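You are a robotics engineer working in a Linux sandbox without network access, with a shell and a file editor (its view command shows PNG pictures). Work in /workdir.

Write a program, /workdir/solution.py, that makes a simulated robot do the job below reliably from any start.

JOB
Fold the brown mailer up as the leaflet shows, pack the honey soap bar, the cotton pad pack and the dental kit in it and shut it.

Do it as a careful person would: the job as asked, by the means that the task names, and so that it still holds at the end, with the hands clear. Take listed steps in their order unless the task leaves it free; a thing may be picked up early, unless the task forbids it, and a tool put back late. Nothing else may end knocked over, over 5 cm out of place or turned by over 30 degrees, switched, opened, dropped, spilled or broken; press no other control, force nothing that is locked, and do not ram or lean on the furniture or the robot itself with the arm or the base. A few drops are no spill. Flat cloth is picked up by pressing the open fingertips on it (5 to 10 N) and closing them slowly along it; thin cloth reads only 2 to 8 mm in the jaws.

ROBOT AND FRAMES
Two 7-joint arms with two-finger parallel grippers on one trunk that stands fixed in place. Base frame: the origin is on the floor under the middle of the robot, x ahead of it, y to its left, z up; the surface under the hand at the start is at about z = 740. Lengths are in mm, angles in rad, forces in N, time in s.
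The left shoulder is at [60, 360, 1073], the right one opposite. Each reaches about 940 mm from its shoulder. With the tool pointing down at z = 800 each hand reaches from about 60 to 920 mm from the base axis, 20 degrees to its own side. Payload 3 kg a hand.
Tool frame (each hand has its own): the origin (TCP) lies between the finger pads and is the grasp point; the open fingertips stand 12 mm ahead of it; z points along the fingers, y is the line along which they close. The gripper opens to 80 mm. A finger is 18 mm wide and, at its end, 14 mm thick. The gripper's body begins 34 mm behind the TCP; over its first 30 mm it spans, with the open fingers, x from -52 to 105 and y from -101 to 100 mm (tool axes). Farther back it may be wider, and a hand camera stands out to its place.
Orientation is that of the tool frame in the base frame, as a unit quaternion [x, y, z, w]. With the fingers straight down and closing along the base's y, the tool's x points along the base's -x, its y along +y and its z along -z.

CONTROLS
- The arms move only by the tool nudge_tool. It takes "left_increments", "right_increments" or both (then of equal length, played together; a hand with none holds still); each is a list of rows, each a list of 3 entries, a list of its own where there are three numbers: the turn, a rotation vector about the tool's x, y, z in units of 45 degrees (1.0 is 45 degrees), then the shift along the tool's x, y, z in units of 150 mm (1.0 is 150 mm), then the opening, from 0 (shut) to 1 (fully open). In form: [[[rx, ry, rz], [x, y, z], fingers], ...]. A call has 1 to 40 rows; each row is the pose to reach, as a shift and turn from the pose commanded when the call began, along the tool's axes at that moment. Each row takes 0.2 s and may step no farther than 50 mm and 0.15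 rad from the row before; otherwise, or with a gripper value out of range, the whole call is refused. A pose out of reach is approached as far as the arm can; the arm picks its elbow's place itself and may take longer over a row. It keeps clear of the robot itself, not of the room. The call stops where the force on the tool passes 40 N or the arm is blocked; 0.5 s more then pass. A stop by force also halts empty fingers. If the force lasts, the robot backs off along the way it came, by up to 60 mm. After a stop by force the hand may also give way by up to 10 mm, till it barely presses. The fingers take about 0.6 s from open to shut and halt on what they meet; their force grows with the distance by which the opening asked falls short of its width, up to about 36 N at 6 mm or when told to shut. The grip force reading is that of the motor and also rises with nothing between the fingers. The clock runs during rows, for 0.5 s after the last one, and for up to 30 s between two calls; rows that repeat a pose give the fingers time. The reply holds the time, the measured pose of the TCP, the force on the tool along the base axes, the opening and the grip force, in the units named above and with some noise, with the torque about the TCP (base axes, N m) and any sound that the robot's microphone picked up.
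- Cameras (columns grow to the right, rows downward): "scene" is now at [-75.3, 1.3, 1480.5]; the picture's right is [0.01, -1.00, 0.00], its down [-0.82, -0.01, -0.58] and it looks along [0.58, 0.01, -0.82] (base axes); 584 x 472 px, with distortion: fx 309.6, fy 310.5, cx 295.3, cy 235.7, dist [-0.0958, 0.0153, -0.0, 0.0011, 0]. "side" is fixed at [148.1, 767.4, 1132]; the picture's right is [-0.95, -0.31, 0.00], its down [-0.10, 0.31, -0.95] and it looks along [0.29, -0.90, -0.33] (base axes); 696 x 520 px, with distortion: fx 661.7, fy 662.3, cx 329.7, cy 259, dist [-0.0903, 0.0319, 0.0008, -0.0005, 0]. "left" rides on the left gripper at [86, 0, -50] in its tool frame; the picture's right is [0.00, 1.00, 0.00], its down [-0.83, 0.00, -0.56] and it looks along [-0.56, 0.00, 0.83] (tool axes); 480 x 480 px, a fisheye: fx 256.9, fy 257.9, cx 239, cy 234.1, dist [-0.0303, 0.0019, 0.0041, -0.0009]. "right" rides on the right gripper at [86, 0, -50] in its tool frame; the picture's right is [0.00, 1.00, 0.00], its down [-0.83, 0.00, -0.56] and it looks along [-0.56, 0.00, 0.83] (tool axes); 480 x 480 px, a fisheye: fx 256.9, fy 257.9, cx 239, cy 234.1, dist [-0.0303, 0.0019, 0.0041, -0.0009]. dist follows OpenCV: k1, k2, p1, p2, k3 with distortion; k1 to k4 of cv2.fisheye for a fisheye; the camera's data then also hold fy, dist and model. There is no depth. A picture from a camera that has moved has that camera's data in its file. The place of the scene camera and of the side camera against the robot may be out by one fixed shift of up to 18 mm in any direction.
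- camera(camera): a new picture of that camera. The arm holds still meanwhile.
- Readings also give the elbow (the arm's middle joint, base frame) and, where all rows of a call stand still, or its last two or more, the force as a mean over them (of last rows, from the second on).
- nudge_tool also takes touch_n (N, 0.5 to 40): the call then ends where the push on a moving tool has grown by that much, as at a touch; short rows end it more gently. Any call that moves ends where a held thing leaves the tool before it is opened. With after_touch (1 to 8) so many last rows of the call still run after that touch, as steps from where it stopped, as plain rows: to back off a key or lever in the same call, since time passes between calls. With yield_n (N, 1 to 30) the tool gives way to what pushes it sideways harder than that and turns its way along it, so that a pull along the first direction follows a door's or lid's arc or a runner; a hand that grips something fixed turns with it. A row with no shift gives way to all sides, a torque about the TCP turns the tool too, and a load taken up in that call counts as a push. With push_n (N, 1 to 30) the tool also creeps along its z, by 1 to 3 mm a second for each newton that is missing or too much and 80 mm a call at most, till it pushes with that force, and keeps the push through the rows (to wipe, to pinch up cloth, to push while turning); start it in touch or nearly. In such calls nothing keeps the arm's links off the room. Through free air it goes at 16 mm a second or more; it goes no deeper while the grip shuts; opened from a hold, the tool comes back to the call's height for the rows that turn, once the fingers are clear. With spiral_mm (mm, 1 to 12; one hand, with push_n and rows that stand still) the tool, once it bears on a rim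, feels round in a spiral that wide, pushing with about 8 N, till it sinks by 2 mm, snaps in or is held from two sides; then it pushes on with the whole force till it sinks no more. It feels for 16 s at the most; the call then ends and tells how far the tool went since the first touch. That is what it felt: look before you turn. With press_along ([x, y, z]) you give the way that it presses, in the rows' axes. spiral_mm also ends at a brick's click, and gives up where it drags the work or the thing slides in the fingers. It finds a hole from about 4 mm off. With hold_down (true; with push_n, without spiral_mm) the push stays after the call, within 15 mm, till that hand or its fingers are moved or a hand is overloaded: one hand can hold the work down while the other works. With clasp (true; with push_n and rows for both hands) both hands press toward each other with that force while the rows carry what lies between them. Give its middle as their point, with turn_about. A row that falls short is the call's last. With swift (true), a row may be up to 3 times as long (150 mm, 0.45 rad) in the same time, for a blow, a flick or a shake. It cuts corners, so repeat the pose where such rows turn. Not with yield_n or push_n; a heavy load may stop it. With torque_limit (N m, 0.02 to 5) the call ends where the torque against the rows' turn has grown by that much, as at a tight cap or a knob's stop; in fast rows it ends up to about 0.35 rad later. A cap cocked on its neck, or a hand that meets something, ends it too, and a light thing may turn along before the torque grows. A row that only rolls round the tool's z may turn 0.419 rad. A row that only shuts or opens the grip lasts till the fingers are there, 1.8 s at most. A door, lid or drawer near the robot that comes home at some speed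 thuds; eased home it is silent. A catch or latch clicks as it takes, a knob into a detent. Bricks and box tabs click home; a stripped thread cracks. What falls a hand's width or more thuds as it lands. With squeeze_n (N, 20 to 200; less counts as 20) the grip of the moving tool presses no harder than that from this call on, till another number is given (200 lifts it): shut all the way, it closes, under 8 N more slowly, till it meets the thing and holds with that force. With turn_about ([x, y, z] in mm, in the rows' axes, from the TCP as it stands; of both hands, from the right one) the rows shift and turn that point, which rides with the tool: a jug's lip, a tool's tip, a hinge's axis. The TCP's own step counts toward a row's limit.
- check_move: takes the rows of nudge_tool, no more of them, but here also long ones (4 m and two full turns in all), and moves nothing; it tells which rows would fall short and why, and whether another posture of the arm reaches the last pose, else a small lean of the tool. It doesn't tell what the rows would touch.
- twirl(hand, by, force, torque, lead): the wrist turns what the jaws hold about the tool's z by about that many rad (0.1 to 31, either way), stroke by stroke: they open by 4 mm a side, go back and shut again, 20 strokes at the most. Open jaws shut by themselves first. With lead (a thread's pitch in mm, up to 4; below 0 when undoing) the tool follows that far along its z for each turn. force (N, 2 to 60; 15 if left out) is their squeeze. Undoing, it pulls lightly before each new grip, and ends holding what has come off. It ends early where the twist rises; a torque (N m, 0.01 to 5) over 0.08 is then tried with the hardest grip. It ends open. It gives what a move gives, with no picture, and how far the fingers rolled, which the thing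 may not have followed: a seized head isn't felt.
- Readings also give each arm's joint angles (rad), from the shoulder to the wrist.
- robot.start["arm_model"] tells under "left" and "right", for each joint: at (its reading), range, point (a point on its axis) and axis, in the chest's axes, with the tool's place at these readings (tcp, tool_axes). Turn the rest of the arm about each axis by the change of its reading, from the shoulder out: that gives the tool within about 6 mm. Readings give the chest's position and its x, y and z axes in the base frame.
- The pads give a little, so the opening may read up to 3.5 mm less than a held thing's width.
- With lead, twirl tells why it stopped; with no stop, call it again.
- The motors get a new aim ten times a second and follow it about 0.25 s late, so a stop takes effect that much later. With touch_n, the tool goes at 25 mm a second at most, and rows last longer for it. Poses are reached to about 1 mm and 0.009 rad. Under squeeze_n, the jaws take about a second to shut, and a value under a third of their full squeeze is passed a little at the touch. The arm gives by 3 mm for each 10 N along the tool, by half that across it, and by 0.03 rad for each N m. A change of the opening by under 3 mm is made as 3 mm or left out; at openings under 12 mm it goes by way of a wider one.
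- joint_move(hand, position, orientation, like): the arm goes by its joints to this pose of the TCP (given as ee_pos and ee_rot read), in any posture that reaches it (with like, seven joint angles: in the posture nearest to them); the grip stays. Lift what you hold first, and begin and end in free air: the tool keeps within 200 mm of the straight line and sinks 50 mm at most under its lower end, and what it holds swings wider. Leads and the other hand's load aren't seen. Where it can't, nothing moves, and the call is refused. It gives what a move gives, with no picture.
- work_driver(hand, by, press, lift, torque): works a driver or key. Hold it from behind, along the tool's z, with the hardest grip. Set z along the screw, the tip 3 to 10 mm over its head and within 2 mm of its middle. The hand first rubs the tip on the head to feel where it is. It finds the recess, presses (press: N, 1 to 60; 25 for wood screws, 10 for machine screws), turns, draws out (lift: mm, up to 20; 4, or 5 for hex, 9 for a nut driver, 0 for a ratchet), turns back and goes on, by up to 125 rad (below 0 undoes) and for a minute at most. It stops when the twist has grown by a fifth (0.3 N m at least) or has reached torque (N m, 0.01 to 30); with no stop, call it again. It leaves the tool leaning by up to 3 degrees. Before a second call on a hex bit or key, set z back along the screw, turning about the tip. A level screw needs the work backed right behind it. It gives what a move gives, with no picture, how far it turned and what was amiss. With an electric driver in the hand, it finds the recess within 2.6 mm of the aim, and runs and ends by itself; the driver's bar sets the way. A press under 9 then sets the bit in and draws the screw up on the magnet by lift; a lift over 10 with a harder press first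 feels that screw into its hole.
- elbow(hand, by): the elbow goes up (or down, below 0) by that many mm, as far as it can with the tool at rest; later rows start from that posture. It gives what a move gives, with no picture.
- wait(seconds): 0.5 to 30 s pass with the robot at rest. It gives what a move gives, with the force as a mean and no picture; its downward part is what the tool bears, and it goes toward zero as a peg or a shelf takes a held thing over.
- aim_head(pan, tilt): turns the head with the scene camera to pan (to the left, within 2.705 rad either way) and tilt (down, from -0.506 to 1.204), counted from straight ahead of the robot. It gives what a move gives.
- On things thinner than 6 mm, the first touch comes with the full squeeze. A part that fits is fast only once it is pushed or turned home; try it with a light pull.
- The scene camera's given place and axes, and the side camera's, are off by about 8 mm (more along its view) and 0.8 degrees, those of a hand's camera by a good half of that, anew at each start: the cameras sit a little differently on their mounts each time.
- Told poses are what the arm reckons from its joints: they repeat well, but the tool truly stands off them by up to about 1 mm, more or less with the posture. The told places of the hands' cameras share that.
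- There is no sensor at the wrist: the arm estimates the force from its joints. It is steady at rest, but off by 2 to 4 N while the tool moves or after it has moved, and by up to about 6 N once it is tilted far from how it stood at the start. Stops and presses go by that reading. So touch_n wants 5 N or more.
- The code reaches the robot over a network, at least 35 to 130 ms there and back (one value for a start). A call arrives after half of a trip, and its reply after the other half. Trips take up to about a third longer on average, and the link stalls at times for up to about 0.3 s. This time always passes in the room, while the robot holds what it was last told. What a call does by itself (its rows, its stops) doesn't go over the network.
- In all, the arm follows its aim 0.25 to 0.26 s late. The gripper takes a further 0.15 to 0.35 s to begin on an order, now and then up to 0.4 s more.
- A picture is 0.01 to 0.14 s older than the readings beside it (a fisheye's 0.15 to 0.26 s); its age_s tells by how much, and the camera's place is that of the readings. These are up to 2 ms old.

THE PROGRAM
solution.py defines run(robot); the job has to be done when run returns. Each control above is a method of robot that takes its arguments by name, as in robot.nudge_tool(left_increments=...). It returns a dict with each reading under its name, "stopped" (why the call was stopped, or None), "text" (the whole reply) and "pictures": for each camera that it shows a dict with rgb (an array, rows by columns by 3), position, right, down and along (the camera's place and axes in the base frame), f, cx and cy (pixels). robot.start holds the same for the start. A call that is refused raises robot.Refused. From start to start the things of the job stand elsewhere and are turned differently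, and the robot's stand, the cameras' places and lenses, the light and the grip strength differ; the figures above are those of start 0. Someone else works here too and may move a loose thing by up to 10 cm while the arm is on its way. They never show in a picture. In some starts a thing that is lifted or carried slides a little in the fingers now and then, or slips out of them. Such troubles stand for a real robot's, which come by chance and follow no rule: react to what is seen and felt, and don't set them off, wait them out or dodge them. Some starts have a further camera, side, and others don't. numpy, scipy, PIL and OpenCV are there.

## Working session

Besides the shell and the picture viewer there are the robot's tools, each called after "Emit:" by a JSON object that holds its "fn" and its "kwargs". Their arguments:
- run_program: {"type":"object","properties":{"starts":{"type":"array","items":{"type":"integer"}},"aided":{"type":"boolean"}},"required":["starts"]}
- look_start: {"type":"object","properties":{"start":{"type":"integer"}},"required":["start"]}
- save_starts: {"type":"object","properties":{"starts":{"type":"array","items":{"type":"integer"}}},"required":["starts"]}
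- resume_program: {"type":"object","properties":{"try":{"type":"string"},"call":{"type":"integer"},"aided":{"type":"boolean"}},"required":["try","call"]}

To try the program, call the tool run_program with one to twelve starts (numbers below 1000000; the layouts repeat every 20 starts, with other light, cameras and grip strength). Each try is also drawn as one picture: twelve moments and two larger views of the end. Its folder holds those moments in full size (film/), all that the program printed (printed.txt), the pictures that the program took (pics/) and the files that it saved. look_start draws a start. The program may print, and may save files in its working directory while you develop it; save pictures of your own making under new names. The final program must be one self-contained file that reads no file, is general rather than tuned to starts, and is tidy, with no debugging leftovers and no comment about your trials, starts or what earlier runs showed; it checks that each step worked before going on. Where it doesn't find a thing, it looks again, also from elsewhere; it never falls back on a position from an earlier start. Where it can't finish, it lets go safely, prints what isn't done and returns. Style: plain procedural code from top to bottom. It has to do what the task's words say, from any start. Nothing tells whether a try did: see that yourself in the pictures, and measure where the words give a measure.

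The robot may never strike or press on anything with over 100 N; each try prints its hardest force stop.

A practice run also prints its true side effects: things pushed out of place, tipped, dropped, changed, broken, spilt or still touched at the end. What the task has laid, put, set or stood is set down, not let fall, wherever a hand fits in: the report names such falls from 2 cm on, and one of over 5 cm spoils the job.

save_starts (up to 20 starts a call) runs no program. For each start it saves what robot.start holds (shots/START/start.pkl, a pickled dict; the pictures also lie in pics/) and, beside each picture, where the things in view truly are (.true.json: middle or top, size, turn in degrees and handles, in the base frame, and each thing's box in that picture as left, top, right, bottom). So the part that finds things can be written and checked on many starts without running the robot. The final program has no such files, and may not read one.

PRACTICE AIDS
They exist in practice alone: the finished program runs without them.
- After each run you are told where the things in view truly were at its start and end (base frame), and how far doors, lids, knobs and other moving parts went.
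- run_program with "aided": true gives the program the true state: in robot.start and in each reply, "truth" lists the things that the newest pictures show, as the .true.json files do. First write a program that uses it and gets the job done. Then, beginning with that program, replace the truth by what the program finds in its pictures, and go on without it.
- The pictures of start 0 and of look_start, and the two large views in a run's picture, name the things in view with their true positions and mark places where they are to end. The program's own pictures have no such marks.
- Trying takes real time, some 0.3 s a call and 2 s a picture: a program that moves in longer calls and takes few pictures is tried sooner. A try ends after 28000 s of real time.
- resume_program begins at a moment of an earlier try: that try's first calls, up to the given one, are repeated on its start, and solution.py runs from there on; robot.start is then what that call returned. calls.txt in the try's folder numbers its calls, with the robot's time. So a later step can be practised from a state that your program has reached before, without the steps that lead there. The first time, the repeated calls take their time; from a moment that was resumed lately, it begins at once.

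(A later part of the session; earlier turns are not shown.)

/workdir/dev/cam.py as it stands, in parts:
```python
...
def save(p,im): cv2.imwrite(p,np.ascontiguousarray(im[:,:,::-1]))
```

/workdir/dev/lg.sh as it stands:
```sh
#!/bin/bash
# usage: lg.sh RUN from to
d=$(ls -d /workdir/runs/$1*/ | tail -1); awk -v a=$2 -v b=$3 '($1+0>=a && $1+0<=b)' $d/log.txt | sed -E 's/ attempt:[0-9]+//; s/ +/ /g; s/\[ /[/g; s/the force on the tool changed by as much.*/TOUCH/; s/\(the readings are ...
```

```bash
cd /workdir && cat dev/src/e_steps.py
```

```text
# ---------------------------------------------------------------- holding the mailer by its front wall

def wall_grip(hand, along=70., lean=20., side=None, upright=False):
    """An upright grip does not lean with the loose wall, which near the shoulder would straighten the wrist."""
    return {'hand': hand, 'along': along, 'lean': lean, 'side': side or SIDE[hand], 'upright': upright}


def pinch(grip, fold=90., opening=0., up=46., about=(0, 0, 0), turn=np.eye(3), shift=(0, 0, 0)):
    """The pose of a pinch on the front wall, with the whole mailer turned about a point and shifted."""
    (c, s), (upright, aslant) = cos_sin(fold), cos_sin(grip['lean'])
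    along_wall, out = np.array([0, -c, s]), grip['side'] * X
    point = grip['along'] * out + (0, -WALL_Y, HALF) + up * along_wall
    axes = axes_from(-upright * along_wall - aslant * out, out)
    return at(about + turn @ (point - about) + shift, turn @ axes, opening, (0, 0, 0))


def loose_fold():
    return float(np.clip(S['fold']['front'] + 9, 78, 90))


def grasp_fold(grip):
    return 90. if grip['upright'] else loose_fold()


def astride_wall(grip, opening, up=46.):
    fold = grasp_fold(grip)
    return pinch(grip, fold, opening, up, shift=(0, (loose_fold() - fold) * opening / 72, 0))


def take_wall(grip):
    hand, above = grip['hand'], astride_wall(grip, 56, 115)
    move({hand: [(above[0] + 60 * Z, *above[1:]), above, astride_wall(grip, 56)]})
    move({hand: [astride_wall(grip, 0)] * 4}, squeeze_n=200)
    if not 1.5 < width(hand) < 6:
        raise Stopped('the front wall is not between the fingers')
    move({hand: [pinch(grip, angle) for angle in between([grasp_fold(grip), 90], 3)]})


def press_wall(grip, depth, fold=90.):
    move({grip['hand']: [pinch(grip, fold, shift=(0, 0, -depth))] * 3})


def release_wall(grip):
    move({grip['hand']: [pinch(grip, angle) for angle in between([90, grasp_fold(grip)], 2)]
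          + [astride_wall(grip, opening) for opening in (20, 40, 56, 56, 56)] + [astride_wall(grip, 56, 125)]})


def drag(grip, goal, outline):
    """Slide the mailer by its front wall to a new place, round whatever stands in the way."""
    way = []
    for place in route(S['place'], goal, outline):
        S['place'] = place
        way.append(pinch(grip))
    move({grip['hand']: way}, step=15)


def move_mailer(stage, trial):
    grip = wall_grip('left', 40, 10)
    take_wall(grip)
    drag(grip, best_place(stage), OPEN_OUTLINE if stage == 'sides' else BOX_OUTLINE)
    release_wall(grip)


# ---------------------------------------------------------------- front and back wall

def folding_hand():
    return 'right' if -45 < wrap(S['place'][2]) < 100 else 'left'


def slide_needed():
    """The least shift of the flat mailer that brings its thumb notch within reach and onto the table."""
    shifts = np.array([(x, y, 0.) for x in range(-100, 101, 10) for y in range(-100, 101, 10)])
    places = S['place'] + shifts
    notch, camera = np.moveaxis(spread(places, [(0, -135), (0, -250)]), 1, 0)
    reach = np.linalg.norm(notch - SHOULDER[folding_hand()], axis=1)
    elbow_room = np.linalg.norm(camera - SHOULDER[OTHER[folding_hand()]], axis=1)
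    cost = (np.linalg.norm(shifts, axis=1) / 10 + np.maximum(reach - 750, 0) / 2 + np.maximum(130 - elbow_room, 0) / 2
            + shortfall('inside', places, [(-60, -115), (60, -115)], 0)
            + shortfall('inside', places, [(0, 55)], 70) + shortfall('clear', places, FLAT_OUTLINE, 3))
    return shifts[np.argmin(cost)]


def slide_flat(trial):
    """Press on the flat mailer and stroke it along; it follows the fingertips about half way."""
    shift = slide_needed()
    hand = min(HANDS, key=lambda h: np.linalg.norm(S['place'][:2] - SHOULDER[h]))
    axes = mailer_frame()[1].T @ parked(hand)[1]
    stroke = mailer_frame()[1].T @ shift * min(2., 90 / np.linalg.norm(shift))
    start = np.array([0, 50, 0]) - stroke / 4
    move({hand: [at(start + 90 * Z, axes, 80), at(start + 10 * Z, axes, 80)]})
    touch_down(hand, 12)
    move({hand: shifted(hand, stroke)}, step=2.5, push_n=6)
    S['aim'][hand] = (*measured(hand), 80.)
    move({hand: shifted(hand, 60 * Z)}, step=8)


def feel_table(trial):
    """Touch the mailer's floor to learn the table's height as the folding hand reckons it."""
    hand, upright = folding_hand(), leaning(-Y)
    move({hand: [at((0, -45, 120), upright, 0), at((0, -45, 9), upright, 0)]})
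    touch_down(hand, 14)
    S['table'], S['touched'] = tip_height(hand) - 2 * HALF - 0.4, S['place']
    move({hand: shifted(hand, 60 * Z)}, step=15)


def pry_front_wall(hand, across, first):
    """Push the shut fingers into the thumb notch and lift the wall's edge by friction."""
    radius = WALL_HEIGHT + 3

    def on_edge(angle):
        point = rx(-angle) @ (0, -radius, 0.7 - HALF) + (across, -WALL_Y, HALF)
        return at(point, leaning(-Y, np.interp(angle, (20, 50), (0, 8))), 0, FLANK)

    move({hand: on_edge(first)}, step=3)
    radius -= 6
    for _ in range(5):
        move({hand: [on_edge(first)] * 3}, step=1.2)
        missing = 3.5 + give(hand)[1]
        if missing < 0.4:
            break
        radius -= min(1.2 * missing, 2.5)
    move({hand: [on_edge(angle) for angle in between([first, first + 12], 3)]}, step=2)
    move({hand: [on_edge(angle) for angle in between([first + 12, 56], 18)]}, step=5)


def fold_front_wall(trial):
    folder = folding_hand()
    holder = OTHER[folder]
    upright, across, first = leaning(-Y), (2., 4., 0., 3.)[trial], S['fold']['front']

    def behind_wall(angle, gap=0.):
        axes = leaning(-Y, np.interp(angle, (75, 118), (10, 25)))
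        edge = rx(-angle) @ (0, -WALL_HEIGHT, -HALF) + (0, -WALL_Y, HALF)
        past = axes[:, 2] if angle < 65 else rx(-angle) @ Y
        return at(edge + 10 * past - gap * Y, axes, 0, FLANK)

    # Held out, the holder's elbow is out of the folding wrist's way, but its shoulder takes more room.
    room = np.linalg.norm(at((0, -135, 0), upright, 0)[0][:2] - SHOULDER[holder])
    settle(holder, bool(room > 270) != (trial == 3))
    if first < 15:
        move({folder: [at((0, -100, 120), upright, 0), at((across, -139, 40), upright, 0),
                       at((across, -139, 12), upright, 0)]})
    brace = leaning(rz(-np.clip(wrap(S['place'][2]) + 75, 0, 25) * (holder == 'right')) @ Y, 30)
    move({holder: [at((0, 27, 150), brace, 70), at((0, 27, 14), brace, 70)]})
    hold_down(holder, 18, (0, 3))
    if first < 15:
        pry_front_wall(folder, across, 0 if first < 6 else first - 2)
        first = 22
        move({folder: [shifted(folder, (0, -28, 0)), behind_wall(first, 8)]})
    else:
        move({folder: [at((0, -135, 100), leaning(-Y, 10), 0), behind_wall(first, 12)]})
    move({folder: [behind_wall(angle) for angle in between([first, 122], 20)]})
    wait(8)
    move({folder: [behind_wall(angle) for angle in range(120, 55, -10)]
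          + [behind_wall(55, 12), at((0, -115, 95), leaning(-Y, 8), 0)]})
    move({holder: [shifted(holder, (0, 20, 130)), parked(holder)]})


def turn_mailer(trial):
    """Bring a mailer that lies far round into the working place."""
    goal = best_place('swing')
    turn = wrap(goal[2] - S['place'][2])

    def strain(grip):
        bearing = wrap(S['place'][2] + (90 - 90 * grip['side']), WRIST_MIDDLE[grip['hand']])
        twist = max(abs(bearing + share * turn - WRIST_MIDDLE[grip['hand']]) for share in (0, 1))
        return np.linalg.norm(pinch(grip)[0][:2] - SHOULDER[grip['hand']]) + 20 * max(twist - 125, 0)

    grip = min((wall_grip(hand, 30, 0, side) for hand in HANDS for side in (-1, 1)), key=strain)
    move({OTHER[grip['hand']]: shifted(OTHER[grip['hand']], (0, 0, 60))})
    take_wall(grip)
    drag(grip, goal, WALLED_OUTLINE)
    # So near its shoulder the hand cannot lean with the wall, so it stays upright and opens all the way.
    grip['upright'] = True
    move({grip['hand']: [astride_wall(grip, opening) for opening in (20, 40, 60, 80, 80, 80)]
          + [astride_wall(grip, 80, 110)]}, step=10)


def fold_back_wall(trial):
    """Hold the back wall on the table and swing the floor over it, which creases the wall past upright."""
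    grip, brace = wall_grip('left'), ry(14) @ leaning(Y, 26)
    hinge = np.array([0, WALL_Y, HALF])

    def swung(angle, squeeze):
        return pinch(grip, max(90, angle - 38) - angle, about=hinge, turn=rx(-angle), shift=squeeze * rx(-angle) @ Y)

    take_wall(grip)
    drag(grip, best_place('swing'), WALLED_OUTLINE)
    move({'right': [at((120, 108, 150), brace, 0), at((65, 108, 40), brace, 0), at((65, 108, 16), brace, 0)]})
    hold_down('right', 20)
    try:
        move({'left': [swung(angle, np.clip((angle - 60) / 15, 0, 2)) for angle in range(3, 109, 3)]})
        move({'right': [shifted('right', (0, 5, 12)), shifted('right', (20, 25, 30)),
                        at((290, 150, 80), leaning(Y, 20), 0)]})
        move({'left': [swung(angle, 2) for angle in between([108, 141], 12)]})
        wait(10)
    finally:
        reached = min(range(0, 142, 3), key=lambda a: np.linalg.norm(swung(a, 0)[0] - measured('left')[0]))
        move({'left': [swung(angle, -2 * (70 < angle < 110)) for angle in between([reached, 0], 30)]})
    # The swing has bent the front wall outward, so it is creased once more.
    move({'left': [pinch(grip, angle) for angle in between([90, 118], 8)], 'right': shifted('right', (0, 0, 20))})
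    wait(8)
    move({'left': [pinch(grip, angle) for angle in between([118, 90], 5)]})
    move({'right': at((330, 60, 220), outward('right', 0), 80)})
    drag(grip, best_place('sides'), OPEN_OUTLINE)
    release_wall(grip)


# ---------------------------------------------------------------- ears and side walls

def inner_finger(hand, x, y, z, lean=0., opening=80., roll=0., depth=7.):
    """Fingers that close across the mailer, with the tip of the one nearer its middle at this point."""
    s = SIDE[hand]
    return at((s * x, y, z), outward(hand, 90, lean, roll), opening, (0, s * (opening / 2 + depth), 12))


def fold_front_ear(hand):
    move({hand: [inner_finger(hand, 160, -90, 130), inner_finger(hand, 134, -85, 32)]})
    move({hand: [inner_finger(hand, x, y, 32) for x, y in ((134, -45), (125, -30), (105, -28), (75, -28), (65, -30))]},
         step=10)
    wait(5)
    move({hand: [inner_finger(hand, 90, -28, 32), inner_finger(hand, 135, -28, 32), inner_finger(hand, 180, 0, 110)]},
         step=20)


def start_back_ear(hand):
    """Turn the ear forward between the fingers, under the lid's wing; a mere push would bring the wall along."""
    s, tilt = SIDE[hand], rx(90 - S['fold']['back']).T

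    def on_ear(angle, opening=None, gap=0., back=0.):
        opening = opening or np.interp(angle, (15, 60), (50, 14))
        turn = tilt @ rz(-s * angle)
        point = (s * 95, WALL_Y, HALF) + turn @ (s * 40, HALF + gap, 42)
        return at(point, turn @ outward(hand, 0, 37), opening, (0, -s * opening / 2, back))

    first = S['fold'][hand + ' back ear']
    outside = on_ear(first, 70, 10, 50)
    move({hand: [(outside[0] + mailer_frame()[1] @ (s * 60, -20, 50), *outside[1:]), outside, on_ear(first, 70, 10)]},
         step=30)
    move({hand: [on_ear(first, 60, 5)] + [on_ear(angle) for angle in between([first, 88], 20)]})
    wait(3)
    move({hand: [on_ear(angle, 14 + (88 - angle)) for angle in between([88, 52], 6)]
          + [on_ear(52, 50, 10), on_ear(52, 50, 10, 70)]}, step=20)


def fold_back_ear(hand):
    wall = WALL_Y - 5 + 48 / np.tan(np.radians(S['fold']['back']))
    if S['fold'][hand + ' back ear'] < 35:
        start_back_ear(hand)
    move({hand: [inner_finger(hand, 182, wall - 10, 95, 22), inner_finger(hand, 168, wall - 4, 36, 22)]})
    sweep = ((146, 5), (135, 16), (120, 29), (100, 34), (75, 31), (60, 25))
    move({hand: [inner_finger(hand, x, wall - ahead, 36, 22) for x, ahead in sweep]}, step=10)
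    wait(7)
    move({hand: [inner_finger(hand, 90, wall - 35, 36, 22), inner_finger(hand, 135, wall - 35, 36, 22),
                 inner_finger(hand, 180, 10, 110, 10)]}, step=20)


def ears_folded(hand):
    return min(S['fold'][f'{hand} {end} ear'] for end in ('front', 'back')) > 72


def fold_ears(hand, trial):
    grip = wall_grip(OTHER[hand])
    take_wall(grip)
    press_wall(grip, 6)
    if S['fold'][hand + ' front ear'] <= 72:
        fold_front_ear(hand)
    if S['fold'][hand + ' back ear'] <= 72:
        fold_back_ear(hand)
    release_wall(grip)


def crease_side(hand, trial):
    """Roll the mailer onto its side flap, which then stands off the table."""
    grip, s = wall_grip(hand, 60, -10), SIDE[hand]

    def rolled(angle):
        return pinch(grip, about=np.array([s * SIDE_X, 0, HALF]), turn=ry(s * angle),
                     shift=(0, 0, -2 * np.clip((angle - 30) / 20, 0, 1)))

    take_wall(grip)
    move({hand: [rolled(angle) for angle in between([0, 60], 20)]})
    wait(5)
    move({hand: [rolled(angle) for angle in between([60, 0], 12)]})
    release_wall(grip)


def clamp_ears(hand):
    """Draw the back wall upright with the palm on its ear, then pinch the tips of both ears together."""
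    s, axes = SIDE[hand], outward(hand, 90)

    def on_ear(back, lift, opening=40.):
        point = rx(back) @ (0, 54.2, 40.5) + (s * 100, WALL_Y - 17, HALF + lift)
        return at(point, axes, opening, (0, 0, PALM))

    first = np.interp(S['fold']['back'], (40, 76, 86), (36, 72, 90))
    move({hand: [at((s * 200, -10, 130), axes, 40), on_ear(first, 60), on_ear(first, 6)]})
    move({hand: [on_ear(first, -3.5)] * 2}, step=2)
    move({hand: [on_ear(back, -3.5) for back in between([first, 91], 10)]}, step=3)
    move({hand: [on_ear(90, -5, 0)] * 5}, squeeze_n=200)
    if not 1.5 < width(hand) < 9:
        raise Stopped('the ears are not between the fingers')


def release_ears(hand):
    s = SIDE[hand]
    move({hand: [shifted(hand, (0, 0, 5), opening) for opening in (15, 30, 40, 40, 40)]
          + [shifted(hand, (0, 0, 20), 40), shifted(hand, (s * 50, 0, 85), 40)]})


def roll_side(hand):
    """Lift the flat side flap by its edge and fold it over the ears with the back of a finger."""
    def finger(x, z, opening=80., roll=-15.):
        return inner_finger(hand, x, -8, z, 0, opening, roll, 13)

    def under_edge(angle, gap=0.):
        (c, s), share = cos_sin(angle), np.clip((angle - 40) / 25, 0, 1)
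        below = np.interp(angle, (25, 50, 88), (15, 13, 26))
        opening = np.interp(angle, (25, 40, 65), (20, 50, 80))
        return finger(SIDE_X + 134 * c + gap, max(HALF + 134 * s - below, 37), opening, -8 - 7 * share)

    first = min(S['fold'][hand + ' wall'] - 4, 50)
    move({hand: [finger(270, 170, 20, -8), under_edge(first, 20), under_edge(first, 1)]})
    move({hand: [under_edge(angle) for angle in between([first, 52], 5)]}, step=10)
    if move({hand: [under_edge(angle) for angle in between([52, 88], 7)]}, step=10, touch_n=14):
        raise Stopped('the side flap has caught on something')
    if width(OTHER[hand]) < 1.5:
        raise Stopped('the mailer has slipped out of the other hand')
    move({hand: [finger(x, z) for x, z in ((80, 102), (66, 95), (56, 84), (56, 30))]}, step=5)
    move({hand: [finger(62, 28, 60), finger(68, 27, 40), finger(70, 27, 28), finger(70, 27, 28)]}, step=4)


def curl_side(hand):
    """Stand up a side flap that is curled already: one finger pushes its outer wall, the other its inner wall."""
    def fingers(x, z, opening=70., roll=-40.):
        return at((SIDE[hand] * x, -8, z), outward(hand, 90, 0, roll), opening, (0, -SIDE[hand] * opening / 2, 12))

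    move({hand: [fingers(220, 140), fingers(170, 34)]})
    keys = ((102, 45), (102, 35, 52, -28), (104, 26, 42, -22), (109, 22, 30, -15))
    if move({hand: [fingers(*key) for key in keys]}, step=5, touch_n=16):
        raise Stopped('the side flap has caught on something')


def astride_side(hand, forward, z, opening, roll=0.):
    """Forward of the middle, the hand passes the other one while that holds the ears opposite."""
    return at((SIDE[hand] * 95, -8 - 20 * forward, z + 2.5 * forward), outward(hand, 90, 8 * forward, roll), opening)


def curled(hand):
    return S['fold'][hand + ' top'] + S['fold'][hand + ' inner'] > 50


def raise_side(hand, forward):
    """Get the fingers astride the double wall, rolling it up first unless it already stands."""
    if not curled(hand):
        roll_side(hand)
    elif S['fold'][hand + ' wall'] < 80:
        curl_side(hand)
    else:
        move({hand: [astride_side(hand, forward, z, 56, -15) for z in (170, 90)]})
        move({hand: astride_side(hand, forward, 27, 56, -15)}, step=8)


def lock_side(hand, forward, clicks):
    """Close on the double wall till its tabs stand over their slots, and press on its top till they click."""
    astride = partial(astride_side, hand, forward)
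    move({hand: [astride(25, 28, -15), astride(25, 24)]}, step=4)
    for attempt in range(4):
        if attempt:
            # The top crease is bent home with the inner wall slack, since its spring may keep the tabs out.
            move({hand: [astride(25, 34)] * 4 + [astride(13, 34)] * 4 + [astride(25, 34), astride(25, 24)]}, step=2)
        for _ in range(7):
            move({hand: [astride(25, 0)] * 5}, squeeze_n=200)
            if width(hand) < 12:
                break
            # The pad grips the inner wall's edge; opening a little lets it slide down.
            move({hand: [astride(25, width(hand) + 5)] * 3})
        move({hand: [astride(25, 14)] * 4})
        move({hand: [astride(25, 0)] * 7}, squeeze_n=20)
        move({hand: [astride(18, 0)] * 3 + [astride(15, 0)] * 3 + [astride(22, 0)] * 2}, step=1.5)
        move({hand: [astride(23, 13)] * 4})
        move({hand: [astride(16, 13)] * 3 + [astride(25, 13)]}, step=2)
        if S['clicks'] > clicks:
            S['locked'].add(hand)
            break
    move({hand: [astride(25, 14)] + [astride(26, 48)] * 3 + [astride(45, 48, -10), astride(110, 48, -10)]})


def side_locked(hand):
    return hand in S['locked'] and S['fold'][hand + ' wall'] > 84


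def fold_side(hand, trial):
    holder, clicks = OTHER[hand], S['clicks']
    if holder in S['locked']:
        grip = wall_grip(holder, 60)
        take_wall(grip)
        press_wall(grip, 6, 89)
        raise_side(hand, False)
        release_wall(grip)
        park(holder)
        lock_side(hand, False, clicks)
    else:
        grip = wall_grip(hand, 70, 0, upright=True) if curled(hand) else wall_grip(hand, 70, 15)
        take_wall(grip)
        press_wall(grip, 3, 91)
        clamp_ears(holder)
        release_wall(grip)
        raise_side(hand, True)
        lock_side(hand, True, clicks)
        release_ears(holder)


# ---------------------------------------------------------------- lid, wings and tuck flap

def tuck_pinch(hand, across, lid, tilt, opening, up=33., lean=0.):
    """A pinch on the tuck flap, which then points `tilt` forward from the vertical."""
    point = lid_edge(lid) + across * X + up * (rx(tilt) @ Z)
    return at(point, rx(tilt) @ outward(hand, 0, lean), opening, (0, 0, 0))


def take_tuck(hand, across, lid, tilt, lean=0.):
    move({hand: [tuck_pinch(hand, across + aside * SIDE[hand], lid, tilt, 70, up, lean)
                 for aside, up in ((50, 120), (0, 90), (0, 33))]})
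    set_fingers(hand, 0, 5, squeeze_n=200)
    if not 1.5 < width(hand) < 6:
        raise Stopped('the tuck flap is not between the fingers')


def release_tuck(hand):
    position, axes, _ = S['aim'][hand]
    move({hand: [(position, axes, opening) for opening in (30, 70, 70, 70)] + [(position - 75 * axes[:, 2], axes, 70)]})


def bend_lid_back(trial):
    """Bend the lid back, out of the way of the packing hand; that also creases the tuck flap."""
    grip = wall_grip('left', 60)
    lid, tilt = S['fold']['lid'], S['fold']['lid'] + S['fold']['tuck']
    take_wall(grip)
    drag(grip, best_place('packing'), BOX_OUTLINE)
    press_wall(grip, 5, 89)
    take_tuck('right', 45, lid, tilt)
    move({'right': [tuck_pinch('right', 45, *key, 0) for key in between([(lid, tilt), (-76, 16)], 20)]})
    wait(8)
    move({'right': [tuck_pinch('right', 45, *key, 0) for key in between([(-76, 16), (-43, 10)], 7)]})
    release_tuck('right')
    release_wall(grip)


def fold_wing(hand, trial):
    """One hand holds the lid by its tuck flap, the other sweeps the wing round with a finger."""
    holder, s, lid = OTHER[hand], SIDE[hand], S['fold']['lid']

    def finger(x, y, swivel=0., z=128.):
        point = LID_HINGE + rx(lid) @ ((s * x, y, z) - LID_HINGE)
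        return at(point, rx(lid) @ outward(hand, swivel, 78), 80, (0, -s * 40, 12))

    sweep = [(125, 58), (120, 40), (107, 24), (89, 14, 3), (68, 13, 6), (55, 24, 6), (53, 27.5 + 3 * trial, 6)]
    take_tuck(holder, s * 52, lid, -4, 5)
    move({hand: [finger(260, 60, 0, 240), finger(200, 85), finger(127, 80)]})
    move({hand: [finger(*key) for key in sweep]}, step=6)
    wait(8)
    move({hand: [finger(*key) for key in sweep[-2:2:-1]] + [finger(130, 5), finger(230, 5)]}, step=15)
    release_tuck(holder)
    move({hand: finger(270, 30, 0, 230), holder: shifted(holder, (-s * 90, 0, 20))})


def raise_lid(trial):
    """Crease the tuck flap with the palm and bring the lid forward, while the left hand stops the box."""
    lid, tuck = S['fold']['lid'], S['fold']['tuck']
    ceiling = lid_edge(0)[2] + 3

    def stop(y, z):
        return at((0, y, z), outward('left', 90, 38), 70, FLANK)

    def palm(point, ahead, tilt):
        """The palm on a point that lies `ahead` of the rear finger."""
        return at(point, rx(tilt) @ outward('right'), 80, (0, ahead - 40, PALM))

    def cupped(angle):
        if angle < 0:
            return palm(lid_edge(angle) + 3 * Z, HALF, min(0, (angle + 10) / 5))
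        behind = (ceiling - 46 - LID_HINGE[2]) * np.tan(np.radians(angle))
        return palm((0, WALL_Y - behind, ceiling), HALF, 0)

    tip = lid_edge(lid) + TUCK_LENGTH * (rx(lid + tuck) @ Z)
    flat = lid_edge(-30) + TUCK_LENGTH * (rx(86) @ Z)
    move({'right': [palm(tip + 70 * Z, 60, -15), palm(tip + 10 * Z, 60, -15)],
          'left': [stop(-85, 160), stop(-85, 50), stop(-61, 45)]})
    move({'right': [palm(tip + share * (flat - tip) + HALF * Z, 60, 11 * share - 15) for share in (0.2, 0.5, 0.8, 1)]},
         step=4)
    wait(8)
    move({'right': [cupped(angle) for angle in between([-30, 26], 20)]}, step=6)
    wait(8)
    move({'right': [cupped(angle) for angle in between([26, 0], 6)]}, step=8)
    move({'right': [shifted('right', (0, 4, 12)), shifted('right', (0, 8, 90))],
          'left': [stop(-85, 50), stop(-95, 150)]}, step=15)


def steady_box():
    """Press on the outer edge of the left wall, clear of the wing that comes down inside it."""
    def on_rim(out, up):
        return at((-SIDE_X - 3 - out, 0, WALL_HEIGHT + up), outward('left', 0, 40), 64)

    move({'left': [on_rim(70, 80), on_rim(0, 30), on_rim(0, 7)]})
    touch_down('left', 14)
    move({'left': [shifted('left', (0, 0, -3))] * 3})


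def shut_lid(trial):
    """Hold lid and tuck flap as a V between the fingertips and swing them in till the flap is behind the wall.

    The flap's spring would push the light box away, so the left hand steadies the box meanwhile.
    """
    lid, tuck = S['fold']['lid'], S['fold']['tuck']

    def on_tuck(lid, tuck, tilt, opening, gap=0.):
        point = lid_edge(lid) + rx(lid + tuck) @ (0, HALF + gap, 44)
        return at(point, rx(tilt) @ outward('right'), opening, (0, opening / 2, 12))

    def on_lid(lid, tilt, opening):
        point = LID_HINGE + rx(lid) @ (0, HALF, LID_LENGTH - 56)
        return at(point, rx(tilt) @ outward('right'), opening, (0, -opening / 2, 12))

    def vee(lid, tuck):
        _, y, z = (0, HALF, -56) - rx(tuck) @ (0, HALF, 44)
        return lid, tuck, lid + np.degrees(np.arctan2(z, y)), np.hypot(y, z)

    def swing(*keys, **options):
        return move({'right': [on_tuck(*key) for key in between(keys, 5)], 'left': steadying}, **options)

    tilt, start = lid + tuck - 104, min(lid + 6, 46)
    steady_box()
    steadying, halfway = S['aim']['left'], vee((start + 52) / 2, 119)
    move({'right': [on_tuck(lid, tuck, angle, 80, gap) for angle, gap in ((-10, 80), (tilt, 40), (tilt, 6))]})
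    swing((lid, tuck, tilt, 80), (start + 3, max(tuck, 90), start - 42, 80), step=6)
    swing((start + 3, max(tuck, 90), start - 42, 80), (*vee(start, 108)[:3], 74), step=6)
    swing((*vee(start, 108)[:3], 74), vee(start, 112), step=6)
    for crease in (122, 134, 146):
        swing(vee(start, 112), vee(start, crease), step=6)
        wait(5)
        swing(vee(start, crease), halfway, vee(52, 119), step=8)
        if not swing(vee(52, 119), vee(62, 119), step=4, touch_n=7):
            break
        swing(vee(54, 119), halfway, vee(start, 112), step=8)
    else:
        raise Stopped('the tuck flap meets the front wall')
    move({'left': [shifted('left', (0, 0, 10)), shifted('left', (-70, 0, 80))]}, step=20)
    for keys in ([(62, *vee(62, 119)[2:]), (65, 14, 60)], [(65, 14, 60), (68, 10, 70), (70, 8, 80)]):
        move({'right': [on_lid(*key) for key in between(keys, 3)]}, step=4)
    move({'right': [on_lid(angle, 8, 80) for angle in between([70, 88], 9)]}, step=2, touch_n=14)
    move({'right': [shifted('right', (0, 0, 12)), shifted('right', (0, 0, 90))]}, step=10)


def press_lid(trial):
    """Press on the lid's front edge; the fingertips' height tells whether it lies flush."""
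    axes = outward('right', 90)
    move({'right': [at((0, -42, 160), axes, 60), at((0, -42, lid_edge(S['fold']['lid'])[2] + 10), axes, 60)]})
    move({'right': at((0, -42, LID_HINGE[2] - 5 - 3 * trial), axes, 60)}, step=1.5, touch_n=12 + 6 * trial)
    wait(8)
    S['pressed'] = tip_height('right') < S['table'] + LID_HINGE[2] + HALF
    move({'right': [shifted('right', (0, 0, 12)), shifted('right', (0, 0, 90))]}, step=10)
```

```bash
cd /workdir && cat dev/src/f_packing.py dev/src/g_main.py
```

```text
# ---------------------------------------------------------------- packing

def packed(name):
    origin, turn = mailer_frame()
    x, y, _ = turn.T @ (seek_good(name)['top'] - origin)
    return abs(x) < 80 and abs(y) < 50


def pick_pose(name, good, opening, above=0.):
    """The kit is taken across its width near one end, the other two across their length."""
    turn, bearing, offset, lean = (0, 45, 38, 17) if name == KIT else (90, 130, 14, 3)
    toward = rz(wrap(good['state'][3] + turn, bearing, 180)) @ X
    axes = leaning(toward, lean)
    return good['top'] + offset * toward + (above - 7.5) * Z - axes @ TIPS, axes, opening


def drop_pose(name, opening, above=0.):
    """The hand's body does not fit into the box, so it is rolled to reach deeper."""
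    if name == KIT:
        axes = rz(-2.3) @ rx(8) @ outward('left')
        return at((-38, np.interp(above, (0, 11), (-9, -14)), 40.5 + above), axes, opening)
    s = -1 if name == SOAP else 1
    return at((34 * s + 1, np.interp(above, (22, 38), (17, 11)), 25 + above), outward('left', 90, 3, -10 * s), opening)


def take_good(name):
    """Come down on one of the goods, checking on the way that it still lies there, and grip it."""
    good = seek_good(name)
    for above in (110, 40, 0):
        opening = min(good['width'] + 24, 80)
        move({'left': [pick_pose(name, good, opening, height) for height in (min(above + 40, 110), max(above, 14))]})
        if above == 0 and move({'left': pick_pose(name, good, opening)}, step=3, touch_n=8):
            raise Stopped(f'the fingers have landed on something beside the {name}')
        seen = find_good(name, [shoot('left')], good)
        if seen and above == 110:
            good = seen
        if not seen or np.linalg.norm(seen['top'] - good['top']) > 9:
            raise Stopped(f'the {name} is not where it was')
    set_fingers('left', 0, 7, squeeze_n=20)
    if abs(width('left') - good['width']) > 6:
        raise Stopped(f'the {name} is not between the fingers')
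    return good


def pack(name, trial):
    def held():
        return abs(width('left') - good['width']) < 6

    def set_down(pose):
        move({'left': pose(0)}, step=2, touch_n=6)
        S['carrying'] = False
        set_fingers('left', good['width'] + 6, 5)
        move({'left': [pose(good['width'] + 6, 30), pose(good['width'] + 6, 110)]}, step=15)

    move({'right': shifted('right', (40, 0, 0))})
    good = take_good(name)
    S['carrying'] = True
    over_box = drop_pose(name, 0, 90)
    way = [pick_pose(name, good, 0, 20), pick_pose(name, good, 0, 120),
           (over_box[0] + mailer_frame()[1] @ (-200, -30, 0), *over_box[1:]), over_box]
    try:
        move({'left': way + [drop_pose(name, 0, 65)]}, step=30)
        if not held():
            raise Stopped(f'the {name} has slipped out')
        if move({'left': drop_pose(name, 0, 38)}, step=4, touch_n=8):
            raise Stopped(f'the {name} has met the rim')
    except Stopped:
        if held():
            passed = 1 + int(np.argmin([np.linalg.norm(pose[0] - measured('left')[0]) for pose in way]))
            move({'left': way[:passed][::-1]}, step=20)
            set_down(partial(pick_pose, name, good))
        raise
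    move({'left': [drop_pose(name, 0, 22), drop_pose(name, 0, 11)]}, step=4, touch_n=8)
    set_down(partial(drop_pose, name))


# ---------------------------------------------------------------- the job

def repeat(what, action, done, outcomes=(), elbows_out=HANDS, prepare=None, tries=3):
    """Repeat an action till the pictures show that it has worked, and tell whether it has.

    `outcomes` are the folds that it may leave behind.
    """
    for trial in range(tries):
        if done():
            return True
        if prepare:
            prepare()
        try:
            for hand in HANDS:
                settle(hand, hand in elbows_out)
            action(trial)
        except Stopped as why:
            print(f'Broken off ({what}): {why}.')
            withdraw()
            for hand in HANDS:
                settle(hand, hand in elbows_out)
        look(outcomes)
    return done()


def require(what, *details, **more):
    if not repeat(what, *details, **more):
        raise Unfinished(what)


def ready_flat():
    if S['fold']['front'] < 15:
        repeat('slide the mailer within reach', slide_flat, lambda: np.linalg.norm(slide_needed()) < 15, (), (),
               tries=2)
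        S['touched'] = np.full(3, np.inf)
        require('touch the mailer', feel_table, lambda: np.linalg.norm(S['touched'] - S['place']) < 10, (), ())


def ready_for(stage):
    repeat('move the mailer', partial(move_mailer, stage), partial(well_placed, stage),
           elbows_out=HANDS if stage == 'sides' else (), tries=2)


def fold_box():
    fold, ready = S['fold'], partial(ready_for, 'sides')
    require('fold up the front wall', fold_front_wall, lambda: fold['front'] > 55, [{'front': 69}], (), ready_flat, 4)
    require('turn the mailer', turn_mailer, lambda: abs(wrap(S['place'][2] + 90)) < 40, (), ())
    require('fold up the back wall', fold_back_wall, lambda: fold['back'] > 56, [{'front': 69, 'back': 65}])
    for hand in ('right', 'left'):
        ears = {f'{hand} front ear': 93, f'{hand} back ear': 93}
        require(f'fold in the {hand} ears', partial(fold_ears, hand), partial(ears_folded, hand), [ears], prepare=ready)
    for hand in ('right', 'left'):
        wall, top, inner = (f'{hand} {part}' for part in ('wall', 'top', 'inner'))
        require(f'crease the {hand} side', partial(crease_side, hand), lambda: fold[wall] > 20, [{wall: 28}],
                prepare=ready)
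        require(f'lock the {hand} side', partial(fold_side, hand), partial(side_locked, hand),
                [{'front': 88, 'back': 88, wall: 90, top: 90, inner: 90}, {wall: 52, top: 35, inner: 60}],
                prepare=ready)


def make_room(name):
    """Move the box away where the hand that picks this good would come down on it."""
    position, axes, _ = pick_pose(name, seek_good(name), 80)
    offsets = (map_points() - position) * (1, 1, 0)
    S['picking hand'] = np.maximum(abs(offsets @ axes[:, 0] - 40) - 90, abs(offsets @ axes[:, 1]) - 100)
    ready_for('packing')


def pack_goods():
    require('bend the lid back', bend_lid_back, lambda: S['fold']['lid'] < -28, [{'lid': -42, 'tuck': 52}])
    # One that cannot be gripped is tried again after the others, which may lie in the fingers' way.
    for attempt in (repeat, require):
        for name in GOODS:
            attempt(f'pack the {name}', partial(pack, name), partial(packed, name), (), ['right'],
                    partial(make_room, name), 4)


def shut_box():
    fold = S['fold']
    for hand in ('right', 'left'):
        require(f'fold the {hand} wing', partial(fold_wing, hand), lambda: fold[hand + ' wing'] > 82,
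                [{hand + ' wing': 93, 'tuck': 42}], (), partial(ready_for, 'lid'))
    require('raise the lid', raise_lid, lambda: fold['lid'] > -18 and fold['tuck'] > 45,
            [{'lid': 5, 'tuck': 68}], ['right'])
    require('put the tuck flap in', shut_lid, lambda: fold['lid'] > 70 and fold['tuck'] > 80,
            [{'lid': 85, 'tuck': 94}, {'lid': 48, 'tuck': 56}], ['right'])
    require('press the lid home', press_lid, lambda: S['pressed'] and fold['lid'] > 78,
            [{'lid': 90, 'tuck': 89}], ['right'])


def run(robot):
    S.update(robot=robot, reading=robot.start, clicks=0, carrying=False, pressed=False, locked=set(), table=740.,
             place=np.zeros(3), fold=dict.fromkeys(FOLDS, 0.))
    S['aim'] = {hand: (*measured(hand), width(hand)) for hand in HANDS}
    try:
        survey()
        fold_box()
        pack_goods()
        shut_box()
        print('The mailer is folded, packed and shut.')
    except (Stopped, Unfinished, robot.Refused) as what:
        withdraw()
        print(f'Not done: {what}, and the steps after it.')
```

```bash
cd /workdir && cat dev/f.sh; cat dev/g.sh; ls runs/087_start174/film; python3 - <<'E'
from PIL import Image
import glob
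d='runs/087_start174/pics/'
rows=[]
for trip in ((298,299,300),(329,330,331),(354,355,356),(374,375,376)):
    ims=[]
    for n,c in zip(trip,('scene','left','right')):
        im=Image.open(f'{d}{n:03d}_{c}.png').convert('RGB')
        if c=='scene': im=im.crop((270,130,420,280)).resize((400,400),Image.LANCZOS)
        else: im=im.crop((110,150,370,410)).resize((400,400),Image.LANCZOS)
        ims.append(im)
    rows.append(ims)
W=Image.new('RGB',(1600,1200))
for i,r in enumerate(rows):
    for j,im in enumerate(r): W.paste(im,(400*i,400*j))
W.save('/tmp/v174.png')
E
```

```text
#!/bin/bash
# usage: f.sh RUN from to ; compact call lines, only changed angles
/workdir/dev/lg.sh $1 $2 $3 400 | sed -E 's/q\[[^]]*\]//g; s/ (fold_side|fold_box|shut_box|pack_goods):[0-9]+//; s/ +/ /g; s/; the commanded.*//' | python3 -c "
import sys,re
last={}
for l in sys.stdin:
    def f(m):
        k,v=m.group(1),int(m.group(2)); o=last.get(k)
        if o is not None and abs(o-v)<1: return ''
        last[k]=v; return m.group(0)
    def g(m):
        o=last.get('M'); last['M']=m.group(0)
        return '' if o==m.group(0) else m.group(0)
    print(re.sub(r' M\[.*?t\d+',g,re.sub(r' ([a-zA-Z]{1,3})=(-?\d+)',f,l.rstrip()))[:230])
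"
#!/bin/bash
# usage: g.sh RUN_startN regex [width]
grep -E "$2" /workdir/runs/$1/log.txt | sed -E 's/q\[[^]]*\]//g; s/ +/ /g; s/\[ /[/g; s/ [lr](fe|be|o|t|i)=[-0-9]+//g; s/; the commanded.*//; s/ F=(89|9[012]) B=(89|9[012])//; s/ lg=9. rg=9.//; s/, 74[01]\]/]/; s/ stale.*$//; s/stopped in row/row/; s/the force on the tool//' | cut -c1-${3:-170}
00_0s.png
01_45s.png
02_97s.png
03_170s.png
04_271s.png
05_409s.png
06_509s.png
07_622s.png
08_684s.png
09_762s.png
10_890s.png
11_989s.pngTraceback (most recent call last):
  File "<stdin>", line 8, in <module>
    fp = builtins.open(filename, "rb")
FileNotFoundError: [Errno 2] No such file or directory: 'runs/087_start174/pics/298_scene.png'
```

View /tmp/v174.png

```text
The path /tmp/v174.png does not exist. Please provide a valid path.
```

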